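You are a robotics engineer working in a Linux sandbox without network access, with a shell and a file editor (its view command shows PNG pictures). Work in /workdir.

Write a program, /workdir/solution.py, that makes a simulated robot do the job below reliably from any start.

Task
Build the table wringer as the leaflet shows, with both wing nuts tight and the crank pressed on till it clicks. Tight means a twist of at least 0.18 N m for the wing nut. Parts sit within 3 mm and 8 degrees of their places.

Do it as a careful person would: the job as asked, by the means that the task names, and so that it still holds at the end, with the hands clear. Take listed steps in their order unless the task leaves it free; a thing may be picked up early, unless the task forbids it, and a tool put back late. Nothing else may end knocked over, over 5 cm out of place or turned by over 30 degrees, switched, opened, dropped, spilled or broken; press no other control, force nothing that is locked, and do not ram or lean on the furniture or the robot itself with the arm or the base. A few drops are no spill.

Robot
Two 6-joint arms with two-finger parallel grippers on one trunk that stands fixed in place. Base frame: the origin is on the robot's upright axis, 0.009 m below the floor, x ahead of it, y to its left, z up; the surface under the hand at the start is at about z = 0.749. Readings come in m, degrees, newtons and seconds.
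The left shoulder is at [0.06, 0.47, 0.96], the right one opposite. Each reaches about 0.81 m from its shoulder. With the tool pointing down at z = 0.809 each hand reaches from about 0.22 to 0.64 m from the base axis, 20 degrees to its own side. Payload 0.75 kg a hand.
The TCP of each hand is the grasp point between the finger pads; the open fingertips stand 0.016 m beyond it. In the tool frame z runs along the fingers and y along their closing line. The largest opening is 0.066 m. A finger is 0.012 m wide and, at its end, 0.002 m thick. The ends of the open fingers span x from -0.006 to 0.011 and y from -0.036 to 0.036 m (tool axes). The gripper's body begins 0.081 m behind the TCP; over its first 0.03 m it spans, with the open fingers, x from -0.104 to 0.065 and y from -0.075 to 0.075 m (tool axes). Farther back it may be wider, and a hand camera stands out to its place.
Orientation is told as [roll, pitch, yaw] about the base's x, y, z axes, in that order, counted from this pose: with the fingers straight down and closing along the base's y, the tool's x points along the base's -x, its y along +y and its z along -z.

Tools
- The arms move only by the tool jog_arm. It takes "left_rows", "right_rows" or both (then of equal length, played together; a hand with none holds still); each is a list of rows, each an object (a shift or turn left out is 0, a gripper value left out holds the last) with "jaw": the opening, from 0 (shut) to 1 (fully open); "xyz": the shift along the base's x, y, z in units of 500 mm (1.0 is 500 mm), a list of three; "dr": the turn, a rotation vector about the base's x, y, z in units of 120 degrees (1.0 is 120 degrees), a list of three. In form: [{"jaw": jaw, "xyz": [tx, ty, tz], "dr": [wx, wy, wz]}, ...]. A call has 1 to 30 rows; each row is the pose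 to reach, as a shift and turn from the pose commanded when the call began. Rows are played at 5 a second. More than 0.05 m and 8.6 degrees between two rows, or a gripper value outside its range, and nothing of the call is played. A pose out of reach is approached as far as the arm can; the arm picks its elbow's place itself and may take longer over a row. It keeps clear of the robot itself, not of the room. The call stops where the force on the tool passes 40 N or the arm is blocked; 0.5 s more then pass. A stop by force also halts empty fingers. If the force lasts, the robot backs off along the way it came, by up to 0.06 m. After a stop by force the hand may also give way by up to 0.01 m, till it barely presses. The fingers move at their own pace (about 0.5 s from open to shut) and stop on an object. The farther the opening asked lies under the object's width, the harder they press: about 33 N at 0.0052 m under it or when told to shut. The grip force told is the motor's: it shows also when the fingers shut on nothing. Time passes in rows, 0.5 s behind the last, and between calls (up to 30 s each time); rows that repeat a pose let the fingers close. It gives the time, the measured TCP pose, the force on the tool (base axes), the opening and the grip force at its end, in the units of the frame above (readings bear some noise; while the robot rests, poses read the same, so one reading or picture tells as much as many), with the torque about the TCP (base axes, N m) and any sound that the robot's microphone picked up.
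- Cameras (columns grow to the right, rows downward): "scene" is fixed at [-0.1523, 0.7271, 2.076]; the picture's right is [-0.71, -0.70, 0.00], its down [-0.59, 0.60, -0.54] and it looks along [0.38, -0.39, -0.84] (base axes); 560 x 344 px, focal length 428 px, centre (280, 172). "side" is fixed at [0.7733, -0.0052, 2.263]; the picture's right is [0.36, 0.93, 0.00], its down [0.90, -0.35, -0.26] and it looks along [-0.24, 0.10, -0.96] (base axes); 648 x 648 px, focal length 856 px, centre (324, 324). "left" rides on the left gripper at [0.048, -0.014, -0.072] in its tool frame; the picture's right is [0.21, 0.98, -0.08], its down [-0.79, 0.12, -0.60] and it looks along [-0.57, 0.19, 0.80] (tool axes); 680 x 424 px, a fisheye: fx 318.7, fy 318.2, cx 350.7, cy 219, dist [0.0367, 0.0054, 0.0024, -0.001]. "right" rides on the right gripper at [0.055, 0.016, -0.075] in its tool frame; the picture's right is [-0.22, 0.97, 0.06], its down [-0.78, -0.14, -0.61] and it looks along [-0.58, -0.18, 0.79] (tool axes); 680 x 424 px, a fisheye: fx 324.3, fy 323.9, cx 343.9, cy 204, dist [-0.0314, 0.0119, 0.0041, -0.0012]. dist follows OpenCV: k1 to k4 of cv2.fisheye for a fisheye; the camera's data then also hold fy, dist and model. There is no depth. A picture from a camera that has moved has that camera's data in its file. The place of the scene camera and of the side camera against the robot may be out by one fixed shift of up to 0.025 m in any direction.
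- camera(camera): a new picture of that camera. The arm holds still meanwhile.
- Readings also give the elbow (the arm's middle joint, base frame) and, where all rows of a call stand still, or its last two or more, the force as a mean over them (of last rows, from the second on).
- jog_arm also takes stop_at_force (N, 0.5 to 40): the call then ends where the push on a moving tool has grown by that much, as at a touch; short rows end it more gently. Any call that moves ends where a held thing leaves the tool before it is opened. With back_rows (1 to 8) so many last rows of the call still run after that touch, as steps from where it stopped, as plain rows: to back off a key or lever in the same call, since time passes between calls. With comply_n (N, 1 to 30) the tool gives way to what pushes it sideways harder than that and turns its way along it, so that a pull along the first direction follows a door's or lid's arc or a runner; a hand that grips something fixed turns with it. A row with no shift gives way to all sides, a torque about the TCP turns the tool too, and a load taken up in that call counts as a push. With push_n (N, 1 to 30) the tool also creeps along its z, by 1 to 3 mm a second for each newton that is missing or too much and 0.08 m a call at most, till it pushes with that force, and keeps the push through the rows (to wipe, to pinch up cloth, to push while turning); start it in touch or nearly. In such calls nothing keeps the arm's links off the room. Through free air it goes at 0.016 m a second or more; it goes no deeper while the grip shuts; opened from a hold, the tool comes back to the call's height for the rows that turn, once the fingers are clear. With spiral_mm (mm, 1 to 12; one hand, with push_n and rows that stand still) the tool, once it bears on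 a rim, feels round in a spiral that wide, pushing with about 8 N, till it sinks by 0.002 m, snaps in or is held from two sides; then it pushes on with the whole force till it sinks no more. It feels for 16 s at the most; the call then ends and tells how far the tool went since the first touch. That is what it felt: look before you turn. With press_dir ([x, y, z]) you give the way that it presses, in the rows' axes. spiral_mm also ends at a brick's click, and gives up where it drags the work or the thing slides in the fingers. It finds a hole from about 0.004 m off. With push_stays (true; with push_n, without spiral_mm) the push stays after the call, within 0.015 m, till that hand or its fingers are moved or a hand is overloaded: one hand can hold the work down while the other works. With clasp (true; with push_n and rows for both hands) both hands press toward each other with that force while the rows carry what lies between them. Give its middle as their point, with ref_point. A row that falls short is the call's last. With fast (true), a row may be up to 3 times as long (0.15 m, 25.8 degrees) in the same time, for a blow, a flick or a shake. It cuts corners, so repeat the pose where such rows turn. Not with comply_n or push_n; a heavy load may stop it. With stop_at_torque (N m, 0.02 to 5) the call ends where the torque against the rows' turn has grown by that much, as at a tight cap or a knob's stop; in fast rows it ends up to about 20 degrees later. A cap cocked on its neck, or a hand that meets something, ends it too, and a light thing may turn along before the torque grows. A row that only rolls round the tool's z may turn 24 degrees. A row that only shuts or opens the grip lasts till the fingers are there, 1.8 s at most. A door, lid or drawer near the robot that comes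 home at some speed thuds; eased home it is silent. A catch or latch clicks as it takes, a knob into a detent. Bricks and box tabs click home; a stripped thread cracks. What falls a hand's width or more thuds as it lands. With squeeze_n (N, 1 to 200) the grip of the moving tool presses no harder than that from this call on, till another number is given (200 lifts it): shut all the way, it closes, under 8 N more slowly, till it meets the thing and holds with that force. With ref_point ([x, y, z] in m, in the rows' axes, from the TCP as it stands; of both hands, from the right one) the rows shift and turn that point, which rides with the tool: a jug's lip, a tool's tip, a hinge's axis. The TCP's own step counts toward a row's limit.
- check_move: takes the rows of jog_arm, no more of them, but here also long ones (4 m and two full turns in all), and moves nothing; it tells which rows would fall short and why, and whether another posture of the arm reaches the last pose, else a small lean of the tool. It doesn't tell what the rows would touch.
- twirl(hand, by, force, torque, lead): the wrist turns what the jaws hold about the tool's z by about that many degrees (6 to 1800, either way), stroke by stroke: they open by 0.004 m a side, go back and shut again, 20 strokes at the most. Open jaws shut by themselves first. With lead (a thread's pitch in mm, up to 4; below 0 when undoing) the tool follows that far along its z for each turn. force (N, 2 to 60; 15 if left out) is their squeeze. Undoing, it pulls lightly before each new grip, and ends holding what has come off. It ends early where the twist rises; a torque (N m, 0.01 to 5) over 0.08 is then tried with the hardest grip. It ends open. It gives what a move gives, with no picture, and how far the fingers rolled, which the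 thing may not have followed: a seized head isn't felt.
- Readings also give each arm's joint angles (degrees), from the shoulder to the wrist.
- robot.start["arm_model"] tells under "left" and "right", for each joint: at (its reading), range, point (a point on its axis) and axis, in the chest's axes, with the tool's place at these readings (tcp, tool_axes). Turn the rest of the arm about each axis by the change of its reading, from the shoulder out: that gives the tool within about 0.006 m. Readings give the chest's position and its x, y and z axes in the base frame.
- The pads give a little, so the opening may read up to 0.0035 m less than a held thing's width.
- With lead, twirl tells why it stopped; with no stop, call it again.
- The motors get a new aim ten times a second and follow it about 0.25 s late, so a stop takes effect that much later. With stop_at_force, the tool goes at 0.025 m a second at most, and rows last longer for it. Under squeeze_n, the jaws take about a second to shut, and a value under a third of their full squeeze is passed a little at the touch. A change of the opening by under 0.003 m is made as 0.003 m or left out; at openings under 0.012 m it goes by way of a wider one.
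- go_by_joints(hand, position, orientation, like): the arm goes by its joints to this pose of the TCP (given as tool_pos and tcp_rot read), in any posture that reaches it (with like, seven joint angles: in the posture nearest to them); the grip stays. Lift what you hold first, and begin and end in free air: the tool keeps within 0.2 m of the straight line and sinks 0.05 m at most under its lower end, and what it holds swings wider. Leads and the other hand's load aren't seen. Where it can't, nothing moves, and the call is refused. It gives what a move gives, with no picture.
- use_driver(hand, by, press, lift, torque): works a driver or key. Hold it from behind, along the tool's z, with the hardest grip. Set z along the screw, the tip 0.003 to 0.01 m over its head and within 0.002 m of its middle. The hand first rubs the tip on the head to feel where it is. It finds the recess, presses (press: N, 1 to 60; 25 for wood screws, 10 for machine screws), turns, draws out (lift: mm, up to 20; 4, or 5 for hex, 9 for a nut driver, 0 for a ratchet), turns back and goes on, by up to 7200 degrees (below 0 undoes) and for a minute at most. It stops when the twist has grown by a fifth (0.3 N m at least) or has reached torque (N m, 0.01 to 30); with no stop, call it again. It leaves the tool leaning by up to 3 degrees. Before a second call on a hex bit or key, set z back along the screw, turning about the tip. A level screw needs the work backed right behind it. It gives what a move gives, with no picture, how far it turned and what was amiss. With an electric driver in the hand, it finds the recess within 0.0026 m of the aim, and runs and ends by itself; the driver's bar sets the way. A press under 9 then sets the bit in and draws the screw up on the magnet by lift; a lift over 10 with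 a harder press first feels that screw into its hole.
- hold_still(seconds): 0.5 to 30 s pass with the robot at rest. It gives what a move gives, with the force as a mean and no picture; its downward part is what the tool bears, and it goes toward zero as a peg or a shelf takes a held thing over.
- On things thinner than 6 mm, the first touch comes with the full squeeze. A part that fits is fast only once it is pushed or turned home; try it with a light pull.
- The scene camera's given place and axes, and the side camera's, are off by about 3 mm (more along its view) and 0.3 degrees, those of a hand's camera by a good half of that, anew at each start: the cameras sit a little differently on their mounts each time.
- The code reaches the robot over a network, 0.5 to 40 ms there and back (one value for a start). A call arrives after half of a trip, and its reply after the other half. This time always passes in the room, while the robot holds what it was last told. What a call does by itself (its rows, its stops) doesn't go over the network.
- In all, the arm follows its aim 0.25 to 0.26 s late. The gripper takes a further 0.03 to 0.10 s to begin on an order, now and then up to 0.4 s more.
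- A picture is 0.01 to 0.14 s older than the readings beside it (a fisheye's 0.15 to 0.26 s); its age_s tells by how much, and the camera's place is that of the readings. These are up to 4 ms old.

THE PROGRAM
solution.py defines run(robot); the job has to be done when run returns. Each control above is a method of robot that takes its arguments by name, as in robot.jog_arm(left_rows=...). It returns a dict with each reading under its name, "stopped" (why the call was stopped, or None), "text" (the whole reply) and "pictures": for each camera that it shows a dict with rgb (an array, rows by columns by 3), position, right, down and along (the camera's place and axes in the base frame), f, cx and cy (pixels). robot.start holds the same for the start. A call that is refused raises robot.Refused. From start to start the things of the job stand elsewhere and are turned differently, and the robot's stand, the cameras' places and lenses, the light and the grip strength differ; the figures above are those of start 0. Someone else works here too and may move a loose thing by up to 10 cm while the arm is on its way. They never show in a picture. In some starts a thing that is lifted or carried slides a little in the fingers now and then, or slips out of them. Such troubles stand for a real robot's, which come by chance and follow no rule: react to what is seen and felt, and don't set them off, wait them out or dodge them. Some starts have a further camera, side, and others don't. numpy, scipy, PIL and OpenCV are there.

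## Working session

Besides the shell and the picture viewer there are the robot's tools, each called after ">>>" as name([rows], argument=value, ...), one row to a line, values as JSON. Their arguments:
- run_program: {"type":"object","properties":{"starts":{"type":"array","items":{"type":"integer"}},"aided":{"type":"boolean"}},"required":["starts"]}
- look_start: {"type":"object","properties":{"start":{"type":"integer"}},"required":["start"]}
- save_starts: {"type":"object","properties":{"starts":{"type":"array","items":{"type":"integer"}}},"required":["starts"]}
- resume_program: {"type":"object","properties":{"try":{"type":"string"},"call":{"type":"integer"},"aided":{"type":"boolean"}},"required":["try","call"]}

Start 0 reads:
time_s: 0.0
left_tool_pos: [0.3293, 0.3701, 1.0782]
left_tcp_rot: [0.3, 0.7, 0.0]
left_ft_force: [0.4, 0.3, -0.5]
left_moment: [0.01, -0.01, 0.01]
left_width: 0.066
left_grasp_force: 0.1
left_joint angles: [20.4, -13.1, 0.0, 100.8, -0.1, 93.1, 20.3]
left_elbow: [0.0509, 0.4729, 1.266]
right_tool_pos: [0.2848, -0.043, 1.0507]
right_tcp_rot: [-0.9, 0.4, 0.2]
right_ft_force: [0.9, 0.3, 0.0]
right_moment: [0.0, 0.06, 0.01]
right_width: 0.066
right_grasp_force: 0.0
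right_joint angles: [62.2, 27.3, 0.0, 52.8, 0.0, 100.9, 62.0]
right_elbow: [0.149, -0.3009, 1.1991]
chest position: [-0.0, 0.0, 0.96]
chest axes: [[1.0, 0.0, 0.0], [0.0, 1.0, 0.0], [0.0, 0.0, 1.0]]
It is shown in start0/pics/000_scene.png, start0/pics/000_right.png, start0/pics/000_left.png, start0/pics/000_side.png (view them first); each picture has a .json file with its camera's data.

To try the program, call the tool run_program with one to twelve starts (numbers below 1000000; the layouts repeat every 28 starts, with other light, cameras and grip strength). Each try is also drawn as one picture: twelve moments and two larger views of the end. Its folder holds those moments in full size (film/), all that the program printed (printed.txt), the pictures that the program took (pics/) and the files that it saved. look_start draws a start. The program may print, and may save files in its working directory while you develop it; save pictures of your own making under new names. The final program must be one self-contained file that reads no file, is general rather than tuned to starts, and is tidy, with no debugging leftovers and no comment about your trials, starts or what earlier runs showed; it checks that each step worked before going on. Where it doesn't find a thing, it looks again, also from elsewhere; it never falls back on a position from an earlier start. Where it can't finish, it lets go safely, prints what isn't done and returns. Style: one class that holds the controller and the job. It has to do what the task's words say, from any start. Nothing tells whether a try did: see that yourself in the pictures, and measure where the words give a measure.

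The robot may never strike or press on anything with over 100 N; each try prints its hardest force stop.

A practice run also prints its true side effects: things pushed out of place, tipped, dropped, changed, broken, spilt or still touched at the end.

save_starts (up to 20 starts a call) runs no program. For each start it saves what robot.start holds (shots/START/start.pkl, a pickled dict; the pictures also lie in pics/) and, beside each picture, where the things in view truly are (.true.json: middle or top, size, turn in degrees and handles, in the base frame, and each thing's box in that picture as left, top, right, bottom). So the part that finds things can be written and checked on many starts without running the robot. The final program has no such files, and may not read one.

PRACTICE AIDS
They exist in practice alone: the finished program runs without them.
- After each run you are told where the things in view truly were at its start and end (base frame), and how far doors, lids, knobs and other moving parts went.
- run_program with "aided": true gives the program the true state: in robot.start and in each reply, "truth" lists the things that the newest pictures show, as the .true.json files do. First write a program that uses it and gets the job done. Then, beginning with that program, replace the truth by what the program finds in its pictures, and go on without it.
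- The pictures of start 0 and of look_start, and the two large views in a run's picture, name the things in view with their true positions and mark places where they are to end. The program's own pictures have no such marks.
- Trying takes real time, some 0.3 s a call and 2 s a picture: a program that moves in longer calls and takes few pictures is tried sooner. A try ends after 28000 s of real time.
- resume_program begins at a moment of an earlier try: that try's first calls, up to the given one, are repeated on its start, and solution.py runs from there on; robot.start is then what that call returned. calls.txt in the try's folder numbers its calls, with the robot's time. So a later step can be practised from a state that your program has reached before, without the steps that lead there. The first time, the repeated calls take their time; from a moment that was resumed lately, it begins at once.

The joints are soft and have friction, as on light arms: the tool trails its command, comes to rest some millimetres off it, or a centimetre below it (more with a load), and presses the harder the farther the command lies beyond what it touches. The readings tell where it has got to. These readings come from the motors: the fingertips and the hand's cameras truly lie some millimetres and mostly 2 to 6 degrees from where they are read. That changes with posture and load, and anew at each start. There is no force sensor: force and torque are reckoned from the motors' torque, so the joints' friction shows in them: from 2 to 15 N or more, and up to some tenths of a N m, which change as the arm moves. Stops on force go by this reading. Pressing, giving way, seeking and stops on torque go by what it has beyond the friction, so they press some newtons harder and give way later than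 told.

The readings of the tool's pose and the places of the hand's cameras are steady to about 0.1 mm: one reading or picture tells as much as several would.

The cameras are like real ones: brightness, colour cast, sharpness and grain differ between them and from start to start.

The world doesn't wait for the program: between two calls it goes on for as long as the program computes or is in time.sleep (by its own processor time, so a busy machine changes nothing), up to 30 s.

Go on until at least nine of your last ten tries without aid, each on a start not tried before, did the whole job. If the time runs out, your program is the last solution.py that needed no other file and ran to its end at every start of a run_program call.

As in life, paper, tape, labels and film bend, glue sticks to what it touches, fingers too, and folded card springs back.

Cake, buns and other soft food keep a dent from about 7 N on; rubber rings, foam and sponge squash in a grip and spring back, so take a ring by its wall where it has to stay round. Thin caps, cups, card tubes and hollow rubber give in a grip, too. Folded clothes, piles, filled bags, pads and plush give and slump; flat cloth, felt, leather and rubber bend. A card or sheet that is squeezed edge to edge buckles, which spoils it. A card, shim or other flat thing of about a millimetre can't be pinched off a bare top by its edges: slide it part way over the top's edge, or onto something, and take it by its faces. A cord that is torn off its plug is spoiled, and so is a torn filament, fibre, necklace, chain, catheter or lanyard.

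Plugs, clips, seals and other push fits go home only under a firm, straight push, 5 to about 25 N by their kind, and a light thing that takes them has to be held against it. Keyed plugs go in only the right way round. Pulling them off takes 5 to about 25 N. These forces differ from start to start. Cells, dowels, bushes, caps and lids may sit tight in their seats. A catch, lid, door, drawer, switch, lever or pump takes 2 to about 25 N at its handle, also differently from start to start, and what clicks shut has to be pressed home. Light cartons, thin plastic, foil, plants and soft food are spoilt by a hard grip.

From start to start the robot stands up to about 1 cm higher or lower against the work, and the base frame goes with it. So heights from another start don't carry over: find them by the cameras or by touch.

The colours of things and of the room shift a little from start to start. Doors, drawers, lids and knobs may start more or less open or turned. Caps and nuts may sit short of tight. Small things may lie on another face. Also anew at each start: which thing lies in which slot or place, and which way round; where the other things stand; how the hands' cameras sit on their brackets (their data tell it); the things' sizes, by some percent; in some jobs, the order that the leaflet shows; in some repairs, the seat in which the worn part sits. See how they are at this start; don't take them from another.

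```bash
cd /workdir; ls -laR . | head -50; for f in start0/pics/*.json; do echo $f; cat $f; echo; done; nproc; free -g; python3 -c "import cv2, numpy, scipy; print(cv2.__version__, numpy.__version__, scipy.__version__)"; pip list 2>/dev/null
```

```text
.:
total 16
drwxr-xr-x  4 agent agent 4096 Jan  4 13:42 .
drwxr-xr-x 22 root  root  4096 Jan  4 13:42 ..
drwxr-xr-x  2 agent agent 4096 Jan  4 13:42 pics
drwxr-xr-x  3 agent agent 4096 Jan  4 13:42 start0

./pics:
total 8
drwxr-xr-x 2 agent agent 4096 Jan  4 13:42 .
drwxr-xr-x 4 agent agent 4096 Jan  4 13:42 ..

./start0:
total 12
drwxr-xr-x 3 agent agent 4096 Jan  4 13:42 .
drwxr-xr-x 4 agent agent 4096 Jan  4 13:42 ..
drwxr-xr-x 2 agent agent 4096 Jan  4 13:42 pics

./start0/pics:
total 1688
drwxr-xr-x 2 agent agent   4096 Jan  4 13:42 .
drwxr-xr-x 3 agent agent   4096 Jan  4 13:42 ..
-rw-r--r-- 1 agent agent    273 Jan  1  1970 000_left.json
-rw-r--r-- 1 agent agent 381683 Jan  1  1970 000_left.png
-rw-r--r-- 1 agent agent    275 Jan  1  1970 000_right.json
-rw-r--r-- 1 agent agent 374353 Jan  1  1970 000_right.png
-rw-r--r-- 1 agent agent    198 Jan  1  1970 000_scene.json
-rw-r--r-- 1 agent agent 359766 Jan  1  1970 000_scene.png
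-rw-r--r-- 1 agent agent    196 Jan  1  1970 000_side.json
-rw-r--r-- 1 agent agent 580443 Jan  1  1970 000_side.png
start0/pics/000_left.json
{"position": [0.2831, 0.3574, 1.1518], "right": [-0.2034, 0.9749, 0.0908], "down": [0.7997, 0.1119, 0.5899], "along": [0.5649, 0.1926, -0.8024], "f": 318.7, "cx": 350.7, "cy": 219.0, "fy": 318.2, "dist": [0.0367, 0.0054, 0.0024, -0.001], "model": "fisheye", "age_s": 0.173}
start0/pics/000_right.json
{"position": [0.231, -0.025, 1.1266], "right": [0.2175, 0.9734, -0.0716], "down": [0.7856, -0.131, 0.6047], "along": [0.5792, -0.1879, -0.7932], "f": 324.3, "cx": 343.9, "cy": 204.0, "fy": 323.9, "dist": [-0.0314, 0.0119, 0.0041, -0.0012], "model": "fisheye", "age_s": 0.175}
start0/pics/000_scene.json
{"position": [-0.1523, 0.7271, 2.076], "right": [-0.714, -0.7002, 0.0], "down": [-0.5877, 0.5993, -0.5436], "along": [0.3806, -0.3881, -0.8393], "f": 428.1, "cx": 280.0, "cy": 172.0, "age_s": 0.031}
start0/pics/000_side.json
{"position": [0.7733, -0.0052, 2.263], "right": [0.3634, 0.9316, 0.0], "down": [0.899, -0.3506, -0.2625], "along": [-0.2445, 0.0954, -0.9649], "f": 856.5, "cx": 324.0, "cy": 324.0, "age_s": 0.022}
2
               total        used        free      shared  buff/cache   available
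Mem:               3           0           3           0           0           3
Swap:              0           0           0
4.12.0 2.3.5 1.16.1
```

View /workdir/start0/pics/000_scene.png

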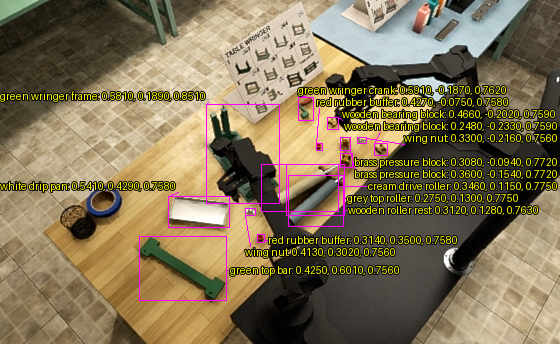

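View /workdir/start0/pics/000_side.png

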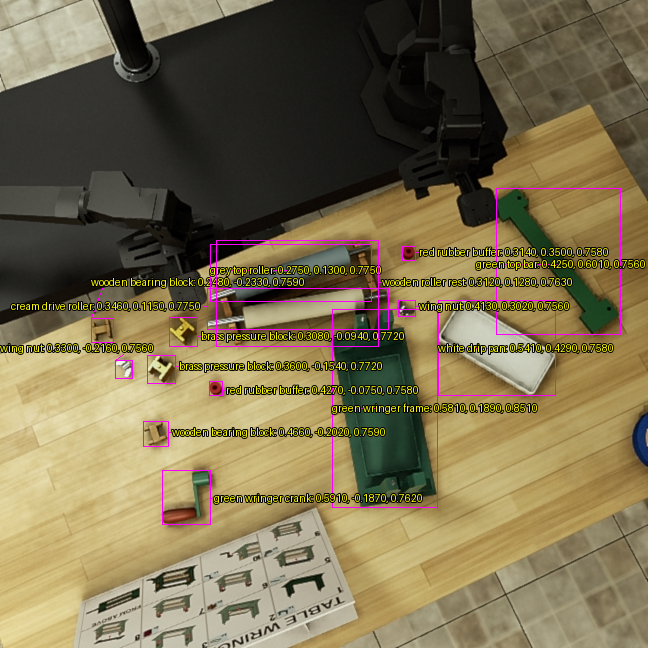

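View /workdir/start0/pics/000_left.png

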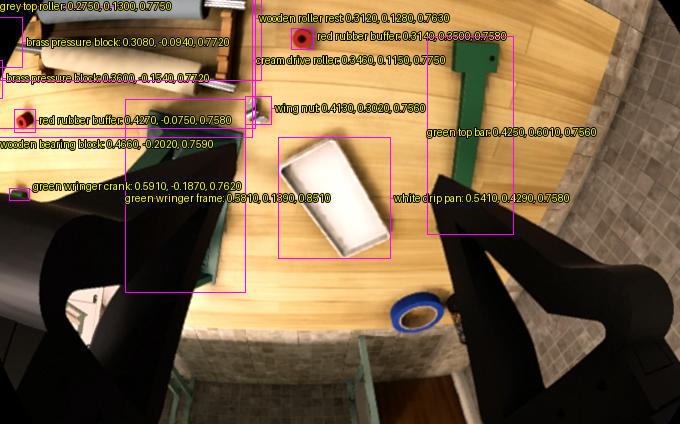

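View /workdir/start0/pics/000_right.png

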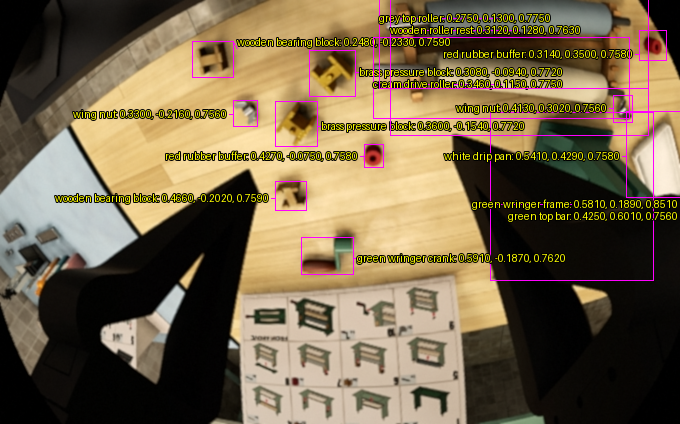

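>>> save_starts(starts=[0,1,2,3,4,5,6,7,8,9,10,11,12,13,14,15,16,17,18,19])

```text
shots/0: start.pkl, pics/000_scene.true.json, pics/000_right.true.json, pics/000_left.true.json, pics/000_side.true.json
shots/1: start.pkl, pics/000_scene.true.json, pics/000_right.true.json, pics/000_left.true.json, pics/000_side.true.json
shots/2: start.pkl, pics/000_scene.true.json, pics/000_right.true.json, pics/000_left.true.json, pics/000_side.true.json
shots/3: start.pkl, pics/000_scene.true.json, pics/000_right.true.json, pics/000_left.true.json, pics/000_side.true.json
shots/4: start.pkl, pics/000_scene.true.json, pics/000_right.true.json, pics/000_left.true.json, pics/000_side.true.json
shots/5: start.pkl, pics/000_scene.true.json, pics/000_right.true.json, pics/000_left.true.json, pics/000_side.true.json
shots/6: start.pkl, pics/000_scene.true.json, pics/000_right.true.json, pics/000_left.true.json, pics/000_side.true.json
shots/7: start.pkl, pics/000_scene.true.json, pics/000_right.true.json, pics/000_left.true.json, pics/000_side.true.json
shots/8: start.pkl, pics/000_scene.true.json, pics/000_right.true.json, pics/000_left.true.json, pics/000_side.true.json
shots/9: start.pkl, pics/000_scene.true.json, pics/000_right.true.json, pics/000_left.true.json, pics/000_side.true.json
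shots/10: start.pkl, pics/000_scene.true.json, pics/000_right.true.json, pics/000_left.true.json, pics/000_side.true.json
shots/11: start.pkl, pics/000_scene.true.json, pics/000_right.true.json, pics/000_left.true.json, pics/000_side.true.json
shots/12: start.pkl, pics/000_scene.true.json, pics/000_right.true.json, pics/000_left.true.json, pics/000_side.true.json
shots/13: start.pkl, pics/000_scene.true.json, pics/000_right.true.json, pics/000_left.true.json, pics/000_side.true.json
shots/14: start.pkl, pics/000_scene.true.json, pics/000_right.true.json, pics/000_left.true.json, pics/000_side.true.json
shots/15: start.pkl, pics/000_scene.true.json, pics/000_right.true.json, pics/000_left.true.json, pics/000_side.true.json
shots/16: start.pkl, pics/000_scene.true.json, pics/000_right.true.json, pics/000_left.true.json, pics/000_side.true.json
shots/17: start.pkl, pics/000_scene.true.json, pics/000_right.true.json, pics/000_left.true.json, pics/000_side.true.json
shots/18: start.pkl, pics/000_scene.true.json, pics/000_right.true.json, pics/000_left.true.json, pics/000_side.true.json
shots/19: start.pkl, pics/000_scene.true.json, pics/000_right.true.json, pics/000_left.true.json, pics/000_side.true.json
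```

>>> look_start(start=1)

```text
time_s: 0.0
left_tool_pos: [0.3474, 0.2332, 1.0742]
left_tcp_rot: [0.7, 0.7, -0.1]
left_ft_force: [0.8, 0.6, 0.2]
left_moment: [-0.05, 0.0, 0.05]
left_width: 0.0659
left_grasp_force: 0.1
left_joint angles: [39.6, 3.2, 0.0, 83.4, -0.1, 94.4, 39.4]
left_elbow: [0.119, 0.4211, 1.2561]
right_tool_pos: [0.2813, -0.0607, 1.0621]
right_tcp_rot: [-0.8, 0.4, 0.2]
right_ft_force: [-0.4, -0.3, 0.4]
right_moment: [-0.03, -0.01, 0.01]
right_width: 0.0659
right_grasp_force: 0.0
right_joint angles: [61.6, 23.2, 0.0, 57.4, 0.0, 100.4, 61.3]
right_elbow: [0.142, -0.3182, 1.2122]
chest position: [0.0, 0.0001, 0.9597]
chest axes: [[1.0, 0.0002, 0.0], [-0.0002, 1.0, 0.0], [0.0, 0.0, 1.0]]
pictures: runs/002_start1/pics/000_scene.png, runs/002_start1/pics/000_right.png, runs/002_start1/pics/000_left.png, runs/002_start1/pics/000_side.png
```

```bash
cd /workdir; ls shots/0 shots/0/pics; python3 -c "
import json,pickle
for o in json.load(open('shots/0/pics/000_side.true.json')): print(o)
" ; python3 -c "
import pickle
d=pickle.load(open('shots/0/start.pkl','rb'))
for k,v in d.items():
    if k=='pictures':
        for c,p in v.items(): print(c,{a:(b if a!='rgb' else b.shape) for a,b in p.items()})
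    else: print(k,':',v)
"; cat shots/0/pics/000_side.true.json | head -c 600
```

```text
shots/0:
pics
start.pkl

shots/0/pics:
000_left.json
000_left.png
000_left.true.json
000_right.json
000_right.png
000_right.true.json
000_scene.json
000_scene.png
000_scene.true.json
000_side.json
000_side.png
000_side.true.json
time_s
things
stopped : None
text : time_s: 0.0
left_tool_pos: [0.3293, 0.3701, 1.0782]
left_tcp_rot: [0.3, 0.7, 0.0]
left_ft_force: [0.4, 0.3, -0.5]
left_moment: [0.01, -0.01, 0.01]
left_width: 0.066
left_grasp_force: 0.1
left_joint angles: [20.4, -13.1, 0.0, 100.8, -0.1, 93.1, 20.3]
left_elbow: [0.0509, 0.4729, 1.266]
right_tool_pos: [0.2848, -0.043, 1.0507]
right_tcp_rot: [-0.9, 0.4, 0.2]
right_ft_force: [0.9, 0.3, 0.0]
right_moment: [0.0, 0.06, 0.01]
right_width: 0.066
right_grasp_force: 0.0
right_joint angles: [62.2, 27.3, 0.0, 52.8, 0.0, 100.9, 62.0]
right_elbow: [0.149, -0.3009, 1.1991]
chest position: [-0.0, 0.0, 0.96]
chest axes: [[1.0, 0.0, 0.0], [0.0, 1.0, 0.0], [0.0, 0.0, 1.0]]
time_s : 0.0
left_tool_pos : [0.3293, 0.3701, 1.0782]
left_tcp_rot : [0.3, 0.7, 0.0]
left_ft_force : [0.4, 0.3, -0.5]
left_moment : [0.01, -0.01, 0.01]
left_width : 0.066
left_grasp_force : 0.1
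left_joint angles : [20.4, -13.1, 0.0, 100.8, -0.1, 93.1, 20.3]
left_elbow : [0.0509, 0.4729, 1.266]
right_tool_pos : [0.2848, -0.043, 1.0507]
right_tcp_rot : [-0.9, 0.4, 0.2]
right_ft_force : [0.9, 0.3, 0.0]
right_moment : [0.0, 0.06, 0.01]
right_width : 0.066
right_grasp_force : 0.0
right_joint angles : [62.2, 27.3, 0.0, 52.8, 0.0, 100.9, 62.0]
right_elbow : [0.149, -0.3009, 1.1991]
chest position : [-0.0, 0.0, 0.96]
chest axes : [[1.0, 0.0, 0.0], [0.0, 1.0, 0.0], [0.0, 0.0, 1.0]]
scene {'position': array([-0.1523,  0.7271,  2.076 ]), 'right': array([-0.714 , -0.7002,  0.    ]), 'down': array([-0.5877,  0.5993, -0.5436]), 'along': array([ 0.3806, -0.3881, -0.8393]), 'f': 428.1, 'cx': 280.0, 'cy': 172.0, 'age_s': 0.031, 'rgb': (344, 560, 3)}
right {'position': array([ 0.231 , -0.025 ,  1.1266]), 'right': array([ 0.2175,  0.9734, -0.0716]), 'down': array([ 0.7856, -0.131 ,  0.6047]), 'along': array([ 0.5792, -0.1879, -0.7932]), 'f': 324.3, 'cx': 343.9, 'cy': 204.0, 'fy': 323.9, 'dist': array([-0.0314,  0.0119,  0.0041, -0.0012]), 'model': 'fisheye', 'age_s': 0.175, 'rgb': (424, 680, 3)}
left {'position': array([0.2831, 0.3574, 1.1518]), 'right': array([-0.2034,  0.9749,  0.0908]), 'down': array([0.7997, 0.1119, 0.5899]), 'along': array([ 0.5649,  0.1926, -0.8024]), 'f': 318.7, 'cx': 350.7, 'cy': 219.0, 'fy': 318.2, 'dist': array([ 0.0367,  0.0054,  0.0024, -0.001 ]), 'model': 'fisheye', 'age_s': 0.173, 'rgb': (424, 680, 3)}
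side {'position': array([ 0.7733, -0.0052,  2.263 ]), 'right': array([0.3634, 0.9316, 0.    ]), 'down': array([ 0.899 , -0.3506, -0.2625]), 'along': array([-0.2445,  0.0954, -0.9649]), 'f': 856.5, 'cx': 324.0, 'cy': 324.0, 'age_s': 0.022, 'rgb': (648, 648, 3)}
arm_model : {'left': {'at': [20.42, -13.09, 0.0, 100.77, -0.07, 93.08, 20.34], 'range': [[-175.0, 175.0], [-104.0, 70.0], [0.0, 0.0], [2.0, 178.0], [-175.0, 175.0], [-105.0, 126.0], [-175.0, 175.0]], 'point': [[0.06, 0.47, -0.048], [0.06, 0.47, 0.0], [0.06, 0.47, 0.0], [0.0507, 0.4735, 0.3057], [0.238, 0.4037, 0.3138], [0.3316, 0.3689, 0.3178], [0.3304, 0.3695, 0.2131]], 'axis': [[0.0, 0.0, -1.0], [0.3489, 0.9372, 0.0], [0.0, 0.0, 0.0], [0.3489, 0.9372, 0.0], [-0.9364, 0.3486, -0.0403], [0.3488, 0.9372, 0.0013], [0.0122, -0.0059, 0.9999]], 'slides': [False, False, False, False, False, False, False], 'tcp': [0.3293, 0.3701, 0.1181], 'tool_axes': [[-0.9999, 0.0005, 0.0114], [0.0006, 1.0, 0.0059], [-0.0114, 0.0059, -0.9999]]}, 'right': {'at': [62.25, 27.31, 0.0, 52.85, -0.01, 100.88, 61.97], 'range': [[-175.0, 175.0], [-104.0, 70.0], [0.0, 0.0], [2.0, 178.0], [-175.0, 175.0], [-105.0, 126.0], [-175.0, 175.0]], 'point': [[0.06, -0.47, -0.0481], [0.06, -0.47, 0.0], [0.06, -0.47, 0.0], [0.1487, -0.3014, 0.2392], [0.2405, -0.127, 0.2734], [0.2864, -0.0398, 0.2905], [0.2855, -0.0415, 0.1858]], 'axis': [[0.0, 0.0, 1.0], [-0.885, 0.4657, 0.0], [0.0, 0.0, 0.0], [-0.885, 0.4657, 0.0], [0.4588, 0.8719, 0.171], [-0.8849, 0.4657, -0.0003], [-0.0082, -0.0161, -0.9998]], 'slides': [False, False, False, False, False, False, False], 'tcp': [0.2848, -0.043, 0.0908], 'tool_axes': [[-1.0, -0.0039, 0.0074], [-0.004, 0.9999, -0.016], [-0.0074, -0.016, -0.9998]]}}
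{"time_s": 0.0, "things": [{"name": "green wringer frame", "centre": [0.581, 0.189, 0.851], "size": [0.309, 0.135, 0.205], "yaw": 168.0, "tilt": 0, "foot_top_z": [0.749, 0.954], "box": [332, 309, 437, 507]}, {"name": "white drip pan", "centre": [0.541, 0.429, 0.758], "size": [0.199, 0.09, 0.018], "yaw": 36.0, "tilt": 0, "foot_top_z": [0.749, 0.767], "box": [438, 300, 555, 395]}, {"name": "wooden bearing block", "centre": [0.248, -0.233, 0.759], "size": [0.031, 0.034, 0.02], "yaw": 80.0, "tilt": 0, "foot_top_z": [0.749, 0.769], "box": [91, 318, 113, 342]}, {"name": "wooden bearing block", "cent
```

>>> save_starts(starts=[20,21,22,23,24,25,26,27,28,29,30,31,32,33,34,35,36,37,38,39])

```text
shots/20: start.pkl, pics/000_scene.true.json, pics/000_right.true.json, pics/000_left.true.json, pics/000_side.true.json
shots/21: start.pkl, pics/000_scene.true.json, pics/000_right.true.json, pics/000_left.true.json, pics/000_side.true.json
shots/22: start.pkl, pics/000_scene.true.json, pics/000_right.true.json, pics/000_left.true.json, pics/000_side.true.json
shots/23: start.pkl, pics/000_scene.true.json, pics/000_right.true.json, pics/000_left.true.json, pics/000_side.true.json
shots/24: start.pkl, pics/000_scene.true.json, pics/000_right.true.json, pics/000_left.true.json, pics/000_side.true.json
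shots/25: start.pkl, pics/000_scene.true.json, pics/000_right.true.json, pics/000_left.true.json, pics/000_side.true.json
shots/26: start.pkl, pics/000_scene.true.json, pics/000_right.true.json, pics/000_left.true.json, pics/000_side.true.json
shots/27: start.pkl, pics/000_scene.true.json, pics/000_right.true.json, pics/000_left.true.json, pics/000_side.true.json
shots/28: start.pkl, pics/000_scene.true.json, pics/000_right.true.json, pics/000_left.true.json, pics/000_side.true.json
shots/29: start.pkl, pics/000_scene.true.json, pics/000_right.true.json, pics/000_left.true.json, pics/000_side.true.json
shots/30: start.pkl, pics/000_scene.true.json, pics/000_right.true.json, pics/000_left.true.json, pics/000_side.true.json
shots/31: start.pkl, pics/000_scene.true.json, pics/000_right.true.json, pics/000_left.true.json, pics/000_side.true.json
shots/32: start.pkl, pics/000_scene.true.json, pics/000_right.true.json, pics/000_left.true.json, pics/000_side.true.json
shots/33: start.pkl, pics/000_scene.true.json, pics/000_right.true.json, pics/000_left.true.json, pics/000_side.true.json
shots/34: start.pkl, pics/000_scene.true.json, pics/000_right.true.json, pics/000_left.true.json, pics/000_side.true.json
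shots/35: start.pkl, pics/000_scene.true.json, pics/000_right.true.json, pics/000_left.true.json, pics/000_side.true.json
shots/36: start.pkl, pics/000_scene.true.json, pics/000_right.true.json, pics/000_left.true.json, pics/000_side.true.json
shots/37: start.pkl, pics/000_scene.true.json, pics/000_right.true.json, pics/000_left.true.json, pics/000_side.true.json
shots/38: start.pkl, pics/000_scene.true.json, pics/000_right.true.json, pics/000_left.true.json, pics/000_side.true.json
shots/39: start.pkl, pics/000_scene.true.json, pics/000_right.true.json, pics/000_left.true.json, pics/000_side.true.json
```

```bash
cd /workdir; mkdir -p dev; cat > dev/util.py <<'E'
import json,pickle,glob,numpy as np,cv2
def things(s):
    out=[]
    for f in glob.glob(f'/workdir/shots/{s}/pics/*.true.json'):
        for o in json.load(open(f))['things']:
            if not any(o['name']==p['name'] and o.get('centre')==p.get('centre') for p in out): out.append(o)
    return out
def start(s): return pickle.load(open(f'/workdir/shots/{s}/start.pkl','rb'))
def tile(ims,n):
    h=max(i.shape[0] for i in ims); w=max(i.shape[1] for i in ims)
    r=(len(ims)+n-1)//n
    o=np.zeros((h*r,w*n,3),np.uint8)
    for k,i in enumerate(ims):
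        if i.ndim==2: i=np.dstack([i]*3)
        o[k//n*h:k//n*h+i.shape[0],k%n*w:k%n*w+i.shape[1]]=i
    return o
E
cd dev; python3 -c "
from util import *
for s in (0,1,2):
  print(s)
  for o in sorted(things(s),key=lambda o:o['name']): print({k:v for k,v in o.items() if k!='box'})
ims=[cv2.imread(f'../shots/{s}/pics/000_side.png') for s in range(28)]
for s,i in enumerate(ims): cv2.putText(i,str(s),(5,30),0,1,(0,255,255),2)
for k in range(5): cv2.imwrite(f'side{k}.png',tile(ims[6*k:6*k+6],3))
ims=[cv2.imread(f'../shots/{s}/pics/000_scene.png') for s in range(28)]
for s,i in enumerate(ims): cv2.putText(i,str(s),(5,30),0,1,(0,255,255),2)
for k in range(3): cv2.imwrite(f'scene{k}.png',tile(ims[12*k:12*k+12],3))
"
```

```text
0
{'name': 'brass pressure block', 'centre': [0.308, -0.094, 0.772], 'size': [0.031, 0.034, 0.046], 'yaw': -63.0, 'tilt': 0, 'foot_top_z': [0.749, 0.795]}
{'name': 'brass pressure block', 'centre': [0.36, -0.154, 0.772], 'size': [0.031, 0.034, 0.046], 'yaw': 34.0, 'tilt': 0, 'foot_top_z': [0.749, 0.795]}
{'name': 'cream drive roller', 'centre': [0.346, 0.115, 0.775], 'size': [0.04, 0.04, 0.334], 'yaw': -11.0, 'tilt': 90, 'foot_top_z': [0.751, 0.798]}
{'name': 'green top bar', 'centre': [0.425, 0.601, 0.756], 'size': [0.309, 0.062, 0.014], 'yaw': 13.0, 'tilt': 0, 'foot_top_z': [0.749, 0.763]}
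{'name': 'green wringer crank', 'centre': [0.591, -0.187, 0.762], 'size': [0.081, 0.026, 0.088], 'yaw': -12.0, 'tilt': 86, 'foot_top_z': [0.741, 0.782]}
{'name': 'green wringer frame', 'centre': [0.581, 0.189, 0.851], 'size': [0.309, 0.135, 0.205], 'yaw': 168.0, 'tilt': 0, 'foot_top_z': [0.749, 0.954]}
{'name': 'grey top roller', 'centre': [0.275, 0.13, 0.775], 'size': [0.04, 0.04, 0.311], 'yaw': 178.0, 'tilt': 90, 'foot_top_z': [0.751, 0.798]}
{'name': 'red rubber buffer', 'centre': [0.314, 0.35, 0.758], 'size': [0.021, 0.021, 0.019], 'yaw': 101.0, 'tilt': 0, 'foot_top_z': [0.749, 0.768]}
{'name': 'red rubber buffer', 'centre': [0.427, -0.075, 0.758], 'size': [0.021, 0.021, 0.019], 'yaw': 125.0, 'tilt': 0, 'foot_top_z': [0.749, 0.768]}
{'name': 'white drip pan', 'centre': [0.541, 0.429, 0.758], 'size': [0.199, 0.09, 0.018], 'yaw': 36.0, 'tilt': 0, 'foot_top_z': [0.749, 0.767]}
{'name': 'wing nut', 'centre': [0.33, -0.216, 0.756], 'size': [0.014, 0.036, 0.021], 'yaw': -71.0, 'tilt': 90, 'foot_top_z': [0.749, 0.763]}
{'name': 'wing nut', 'centre': [0.413, 0.302, 0.756], 'size': [0.014, 0.036, 0.021], 'yaw': 124.0, 'tilt': 90, 'foot_top_z': [0.749, 0.763]}
{'name': 'wooden bearing block', 'centre': [0.248, -0.233, 0.759], 'size': [0.031, 0.034, 0.02], 'yaw': 80.0, 'tilt': 0, 'foot_top_z': [0.749, 0.769]}
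{'name': 'wooden bearing block', 'centre': [0.466, -0.202, 0.759], 'size': [0.031, 0.034, 0.02], 'yaw': 179.0, 'tilt': 0, 'foot_top_z': [0.749, 0.769]}
{'name': 'wooden roller rest', 'centre': [0.312, 0.128, 0.763], 'size': [0.281, 0.115, 0.028], 'yaw': -92.0, 'tilt': 0, 'foot_top_z': [0.749, 0.777]}
1
{'name': 'brass pressure block', 'centre': [0.549, -0.062, 0.767], 'size': [0.032, 0.035, 0.047], 'yaw': 63.0, 'tilt': 0, 'foot_top_z': [0.744, 0.791]}
{'name': 'brass pressure block', 'centre': [0.357, -0.109, 0.767], 'size': [0.032, 0.035, 0.047], 'yaw': 26.0, 'tilt': 0, 'foot_top_z': [0.744, 0.791]}
{'name': 'cream drive roller', 'centre': [0.4, 0.098, 0.767], 'size': [0.041, 0.041, 0.344], 'yaw': -30.0, 'tilt': 89, 'foot_top_z': [0.74, 0.795]}
{'name': 'green top bar', 'centre': [0.645, 0.535, 0.751], 'size': [0.318, 0.064, 0.014], 'yaw': 3.0, 'tilt': 0, 'foot_top_z': [0.744, 0.758]}
{'name': 'green wringer crank', 'centre': [0.49, -0.215, 0.757], 'size': [0.083, 0.027, 0.09], 'yaw': -12.0, 'tilt': 86, 'foot_top_z': [0.736, 0.778]}
{'name': 'green wringer frame', 'centre': [0.621, 0.173, 0.849], 'size': [0.318, 0.139, 0.211], 'yaw': 155.0, 'tilt': 0, 'foot_top_z': [0.744, 0.955]}
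{'name': 'grey top roller', 'centre': [0.326, 0.129, 0.77], 'size': [0.041, 0.041, 0.32], 'yaw': 174.0, 'tilt': 90, 'foot_top_z': [0.746, 0.795]}
{'name': 'red rubber buffer', 'centre': [0.482, -0.33, 0.754], 'size': [0.022, 0.022, 0.02], 'yaw': 1.0, 'tilt': 0, 'foot_top_z': [0.744, 0.764]}
{'name': 'red rubber buffer', 'centre': [0.335, -0.292, 0.754], 'size': [0.022, 0.022, 0.02], 'yaw': 37.0, 'tilt': 0, 'foot_top_z': [0.744, 0.764]}
{'name': 'white drip pan', 'centre': [0.482, 0.387, 0.753], 'size': [0.205, 0.092, 0.018], 'yaw': -11.0, 'tilt': 0, 'foot_top_z': [0.744, 0.762]}
{'name': 'wing nut', 'centre': [0.507, 0.633, 0.751], 'size': [0.015, 0.037, 0.022], 'yaw': -102.0, 'tilt': 90, 'foot_top_z': [0.744, 0.759]}
{'name': 'wing nut', 'centre': [0.512, -0.136, 0.751], 'size': [0.015, 0.037, 0.022], 'yaw': 160.0, 'tilt': 90, 'foot_top_z': [0.744, 0.759]}
{'name': 'wooden bearing block', 'centre': [0.334, -0.34, 0.754], 'size': [0.032, 0.035, 0.021], 'yaw': -3.0, 'tilt': 0, 'foot_top_z': [0.744, 0.764]}
{'name': 'wooden bearing block', 'centre': [0.676, 0.407, 0.754], 'size': [0.032, 0.035, 0.021], 'yaw': 45.0, 'tilt': 0, 'foot_top_z': [0.744, 0.764]}
{'name': 'wooden roller rest', 'centre': [0.364, 0.124, 0.758], 'size': [0.289, 0.119, 0.029], 'yaw': -96.0, 'tilt': 0, 'foot_top_z': [0.744, 0.773]}
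2
{'name': 'brass pressure block', 'centre': [0.27, -0.29, 0.753], 'size': [0.03, 0.032, 0.043], 'yaw': 78.0, 'tilt': 0, 'foot_top_z': [0.732, 0.775]}
{'name': 'brass pressure block', 'centre': [0.28, -0.431, 0.753], 'size': [0.03, 0.032, 0.043], 'yaw': -32.0, 'tilt': 0, 'foot_top_z': [0.732, 0.775]}
{'name': 'cream drive roller', 'centre': [0.309, -0.088, 0.756], 'size': [0.038, 0.038, 0.316], 'yaw': -1.0, 'tilt': 90, 'foot_top_z': [0.734, 0.778]}
{'name': 'green top bar', 'centre': [0.433, 0.426, 0.738], 'size': [0.292, 0.058, 0.013], 'yaw': 8.0, 'tilt': 0, 'foot_top_z': [0.732, 0.745]}
{'name': 'green wringer crank', 'centre': [0.44, -0.409, 0.744], 'size': [0.076, 0.024, 0.083], 'yaw': 16.0, 'tilt': 86, 'foot_top_z': [0.725, 0.763]}
{'name': 'green wringer frame', 'centre': [0.457, -0.109, 0.829], 'size': [0.292, 0.128, 0.194], 'yaw': -76.0, 'tilt': 0, 'foot_top_z': [0.732, 0.926]}
{'name': 'grey top roller', 'centre': [0.242, -0.076, 0.756], 'size': [0.038, 0.038, 0.293], 'yaw': 179.0, 'tilt': 90, 'foot_top_z': [0.734, 0.778]}
{'name': 'red rubber buffer', 'centre': [0.221, -0.329, 0.741], 'size': [0.02, 0.02, 0.018], 'yaw': 53.0, 'tilt': 0, 'foot_top_z': [0.732, 0.75]}
{'name': 'red rubber buffer', 'centre': [0.262, -0.345, 0.741], 'size': [0.02, 0.02, 0.018], 'yaw': 42.0, 'tilt': 0, 'foot_top_z': [0.732, 0.75]}
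{'name': 'white drip pan', 'centre': [0.577, 0.219, 0.74], 'size': [0.188, 0.085, 0.017], 'yaw': 19.0, 'tilt': 0, 'foot_top_z': [0.732, 0.749]}
{'name': 'wing nut', 'centre': [0.196, -0.398, 0.739], 'size': [0.014, 0.034, 0.02], 'yaw': 93.0, 'tilt': 90, 'foot_top_z': [0.732, 0.745]}
{'name': 'wing nut', 'centre': [0.329, 0.353, 0.739], 'size': [0.014, 0.034, 0.02], 'yaw': -30.0, 'tilt': 90, 'foot_top_z': [0.732, 0.745]}
{'name': 'wooden bearing block', 'centre': [0.412, 0.203, 0.741], 'size': [0.03, 0.032, 0.019], 'yaw': 35.0, 'tilt': 0, 'foot_top_z': [0.732, 0.751]}
{'name': 'wooden bearing block', 'centre': [0.418, -0.541, 0.741], 'size': [0.03, 0.032, 0.019], 'yaw': 124.0, 'tilt': 0, 'foot_top_z': [0.732, 0.751]}
{'name': 'wooden roller rest', 'centre': [0.277, -0.076, 0.745], 'size': [0.265, 0.109, 0.026], 'yaw': -91.0, 'tilt': 0, 'foot_top_z': [0.732, 0.758]}
{'name': 'wringer leaflet', 'centre': [0.712, -0.369, 0.871], 'size': [0.441, 0.202, 0.279], 'yaw': -90.0, 'tilt': 0, 'foot_top_z': [0.732, 1.011]}
```

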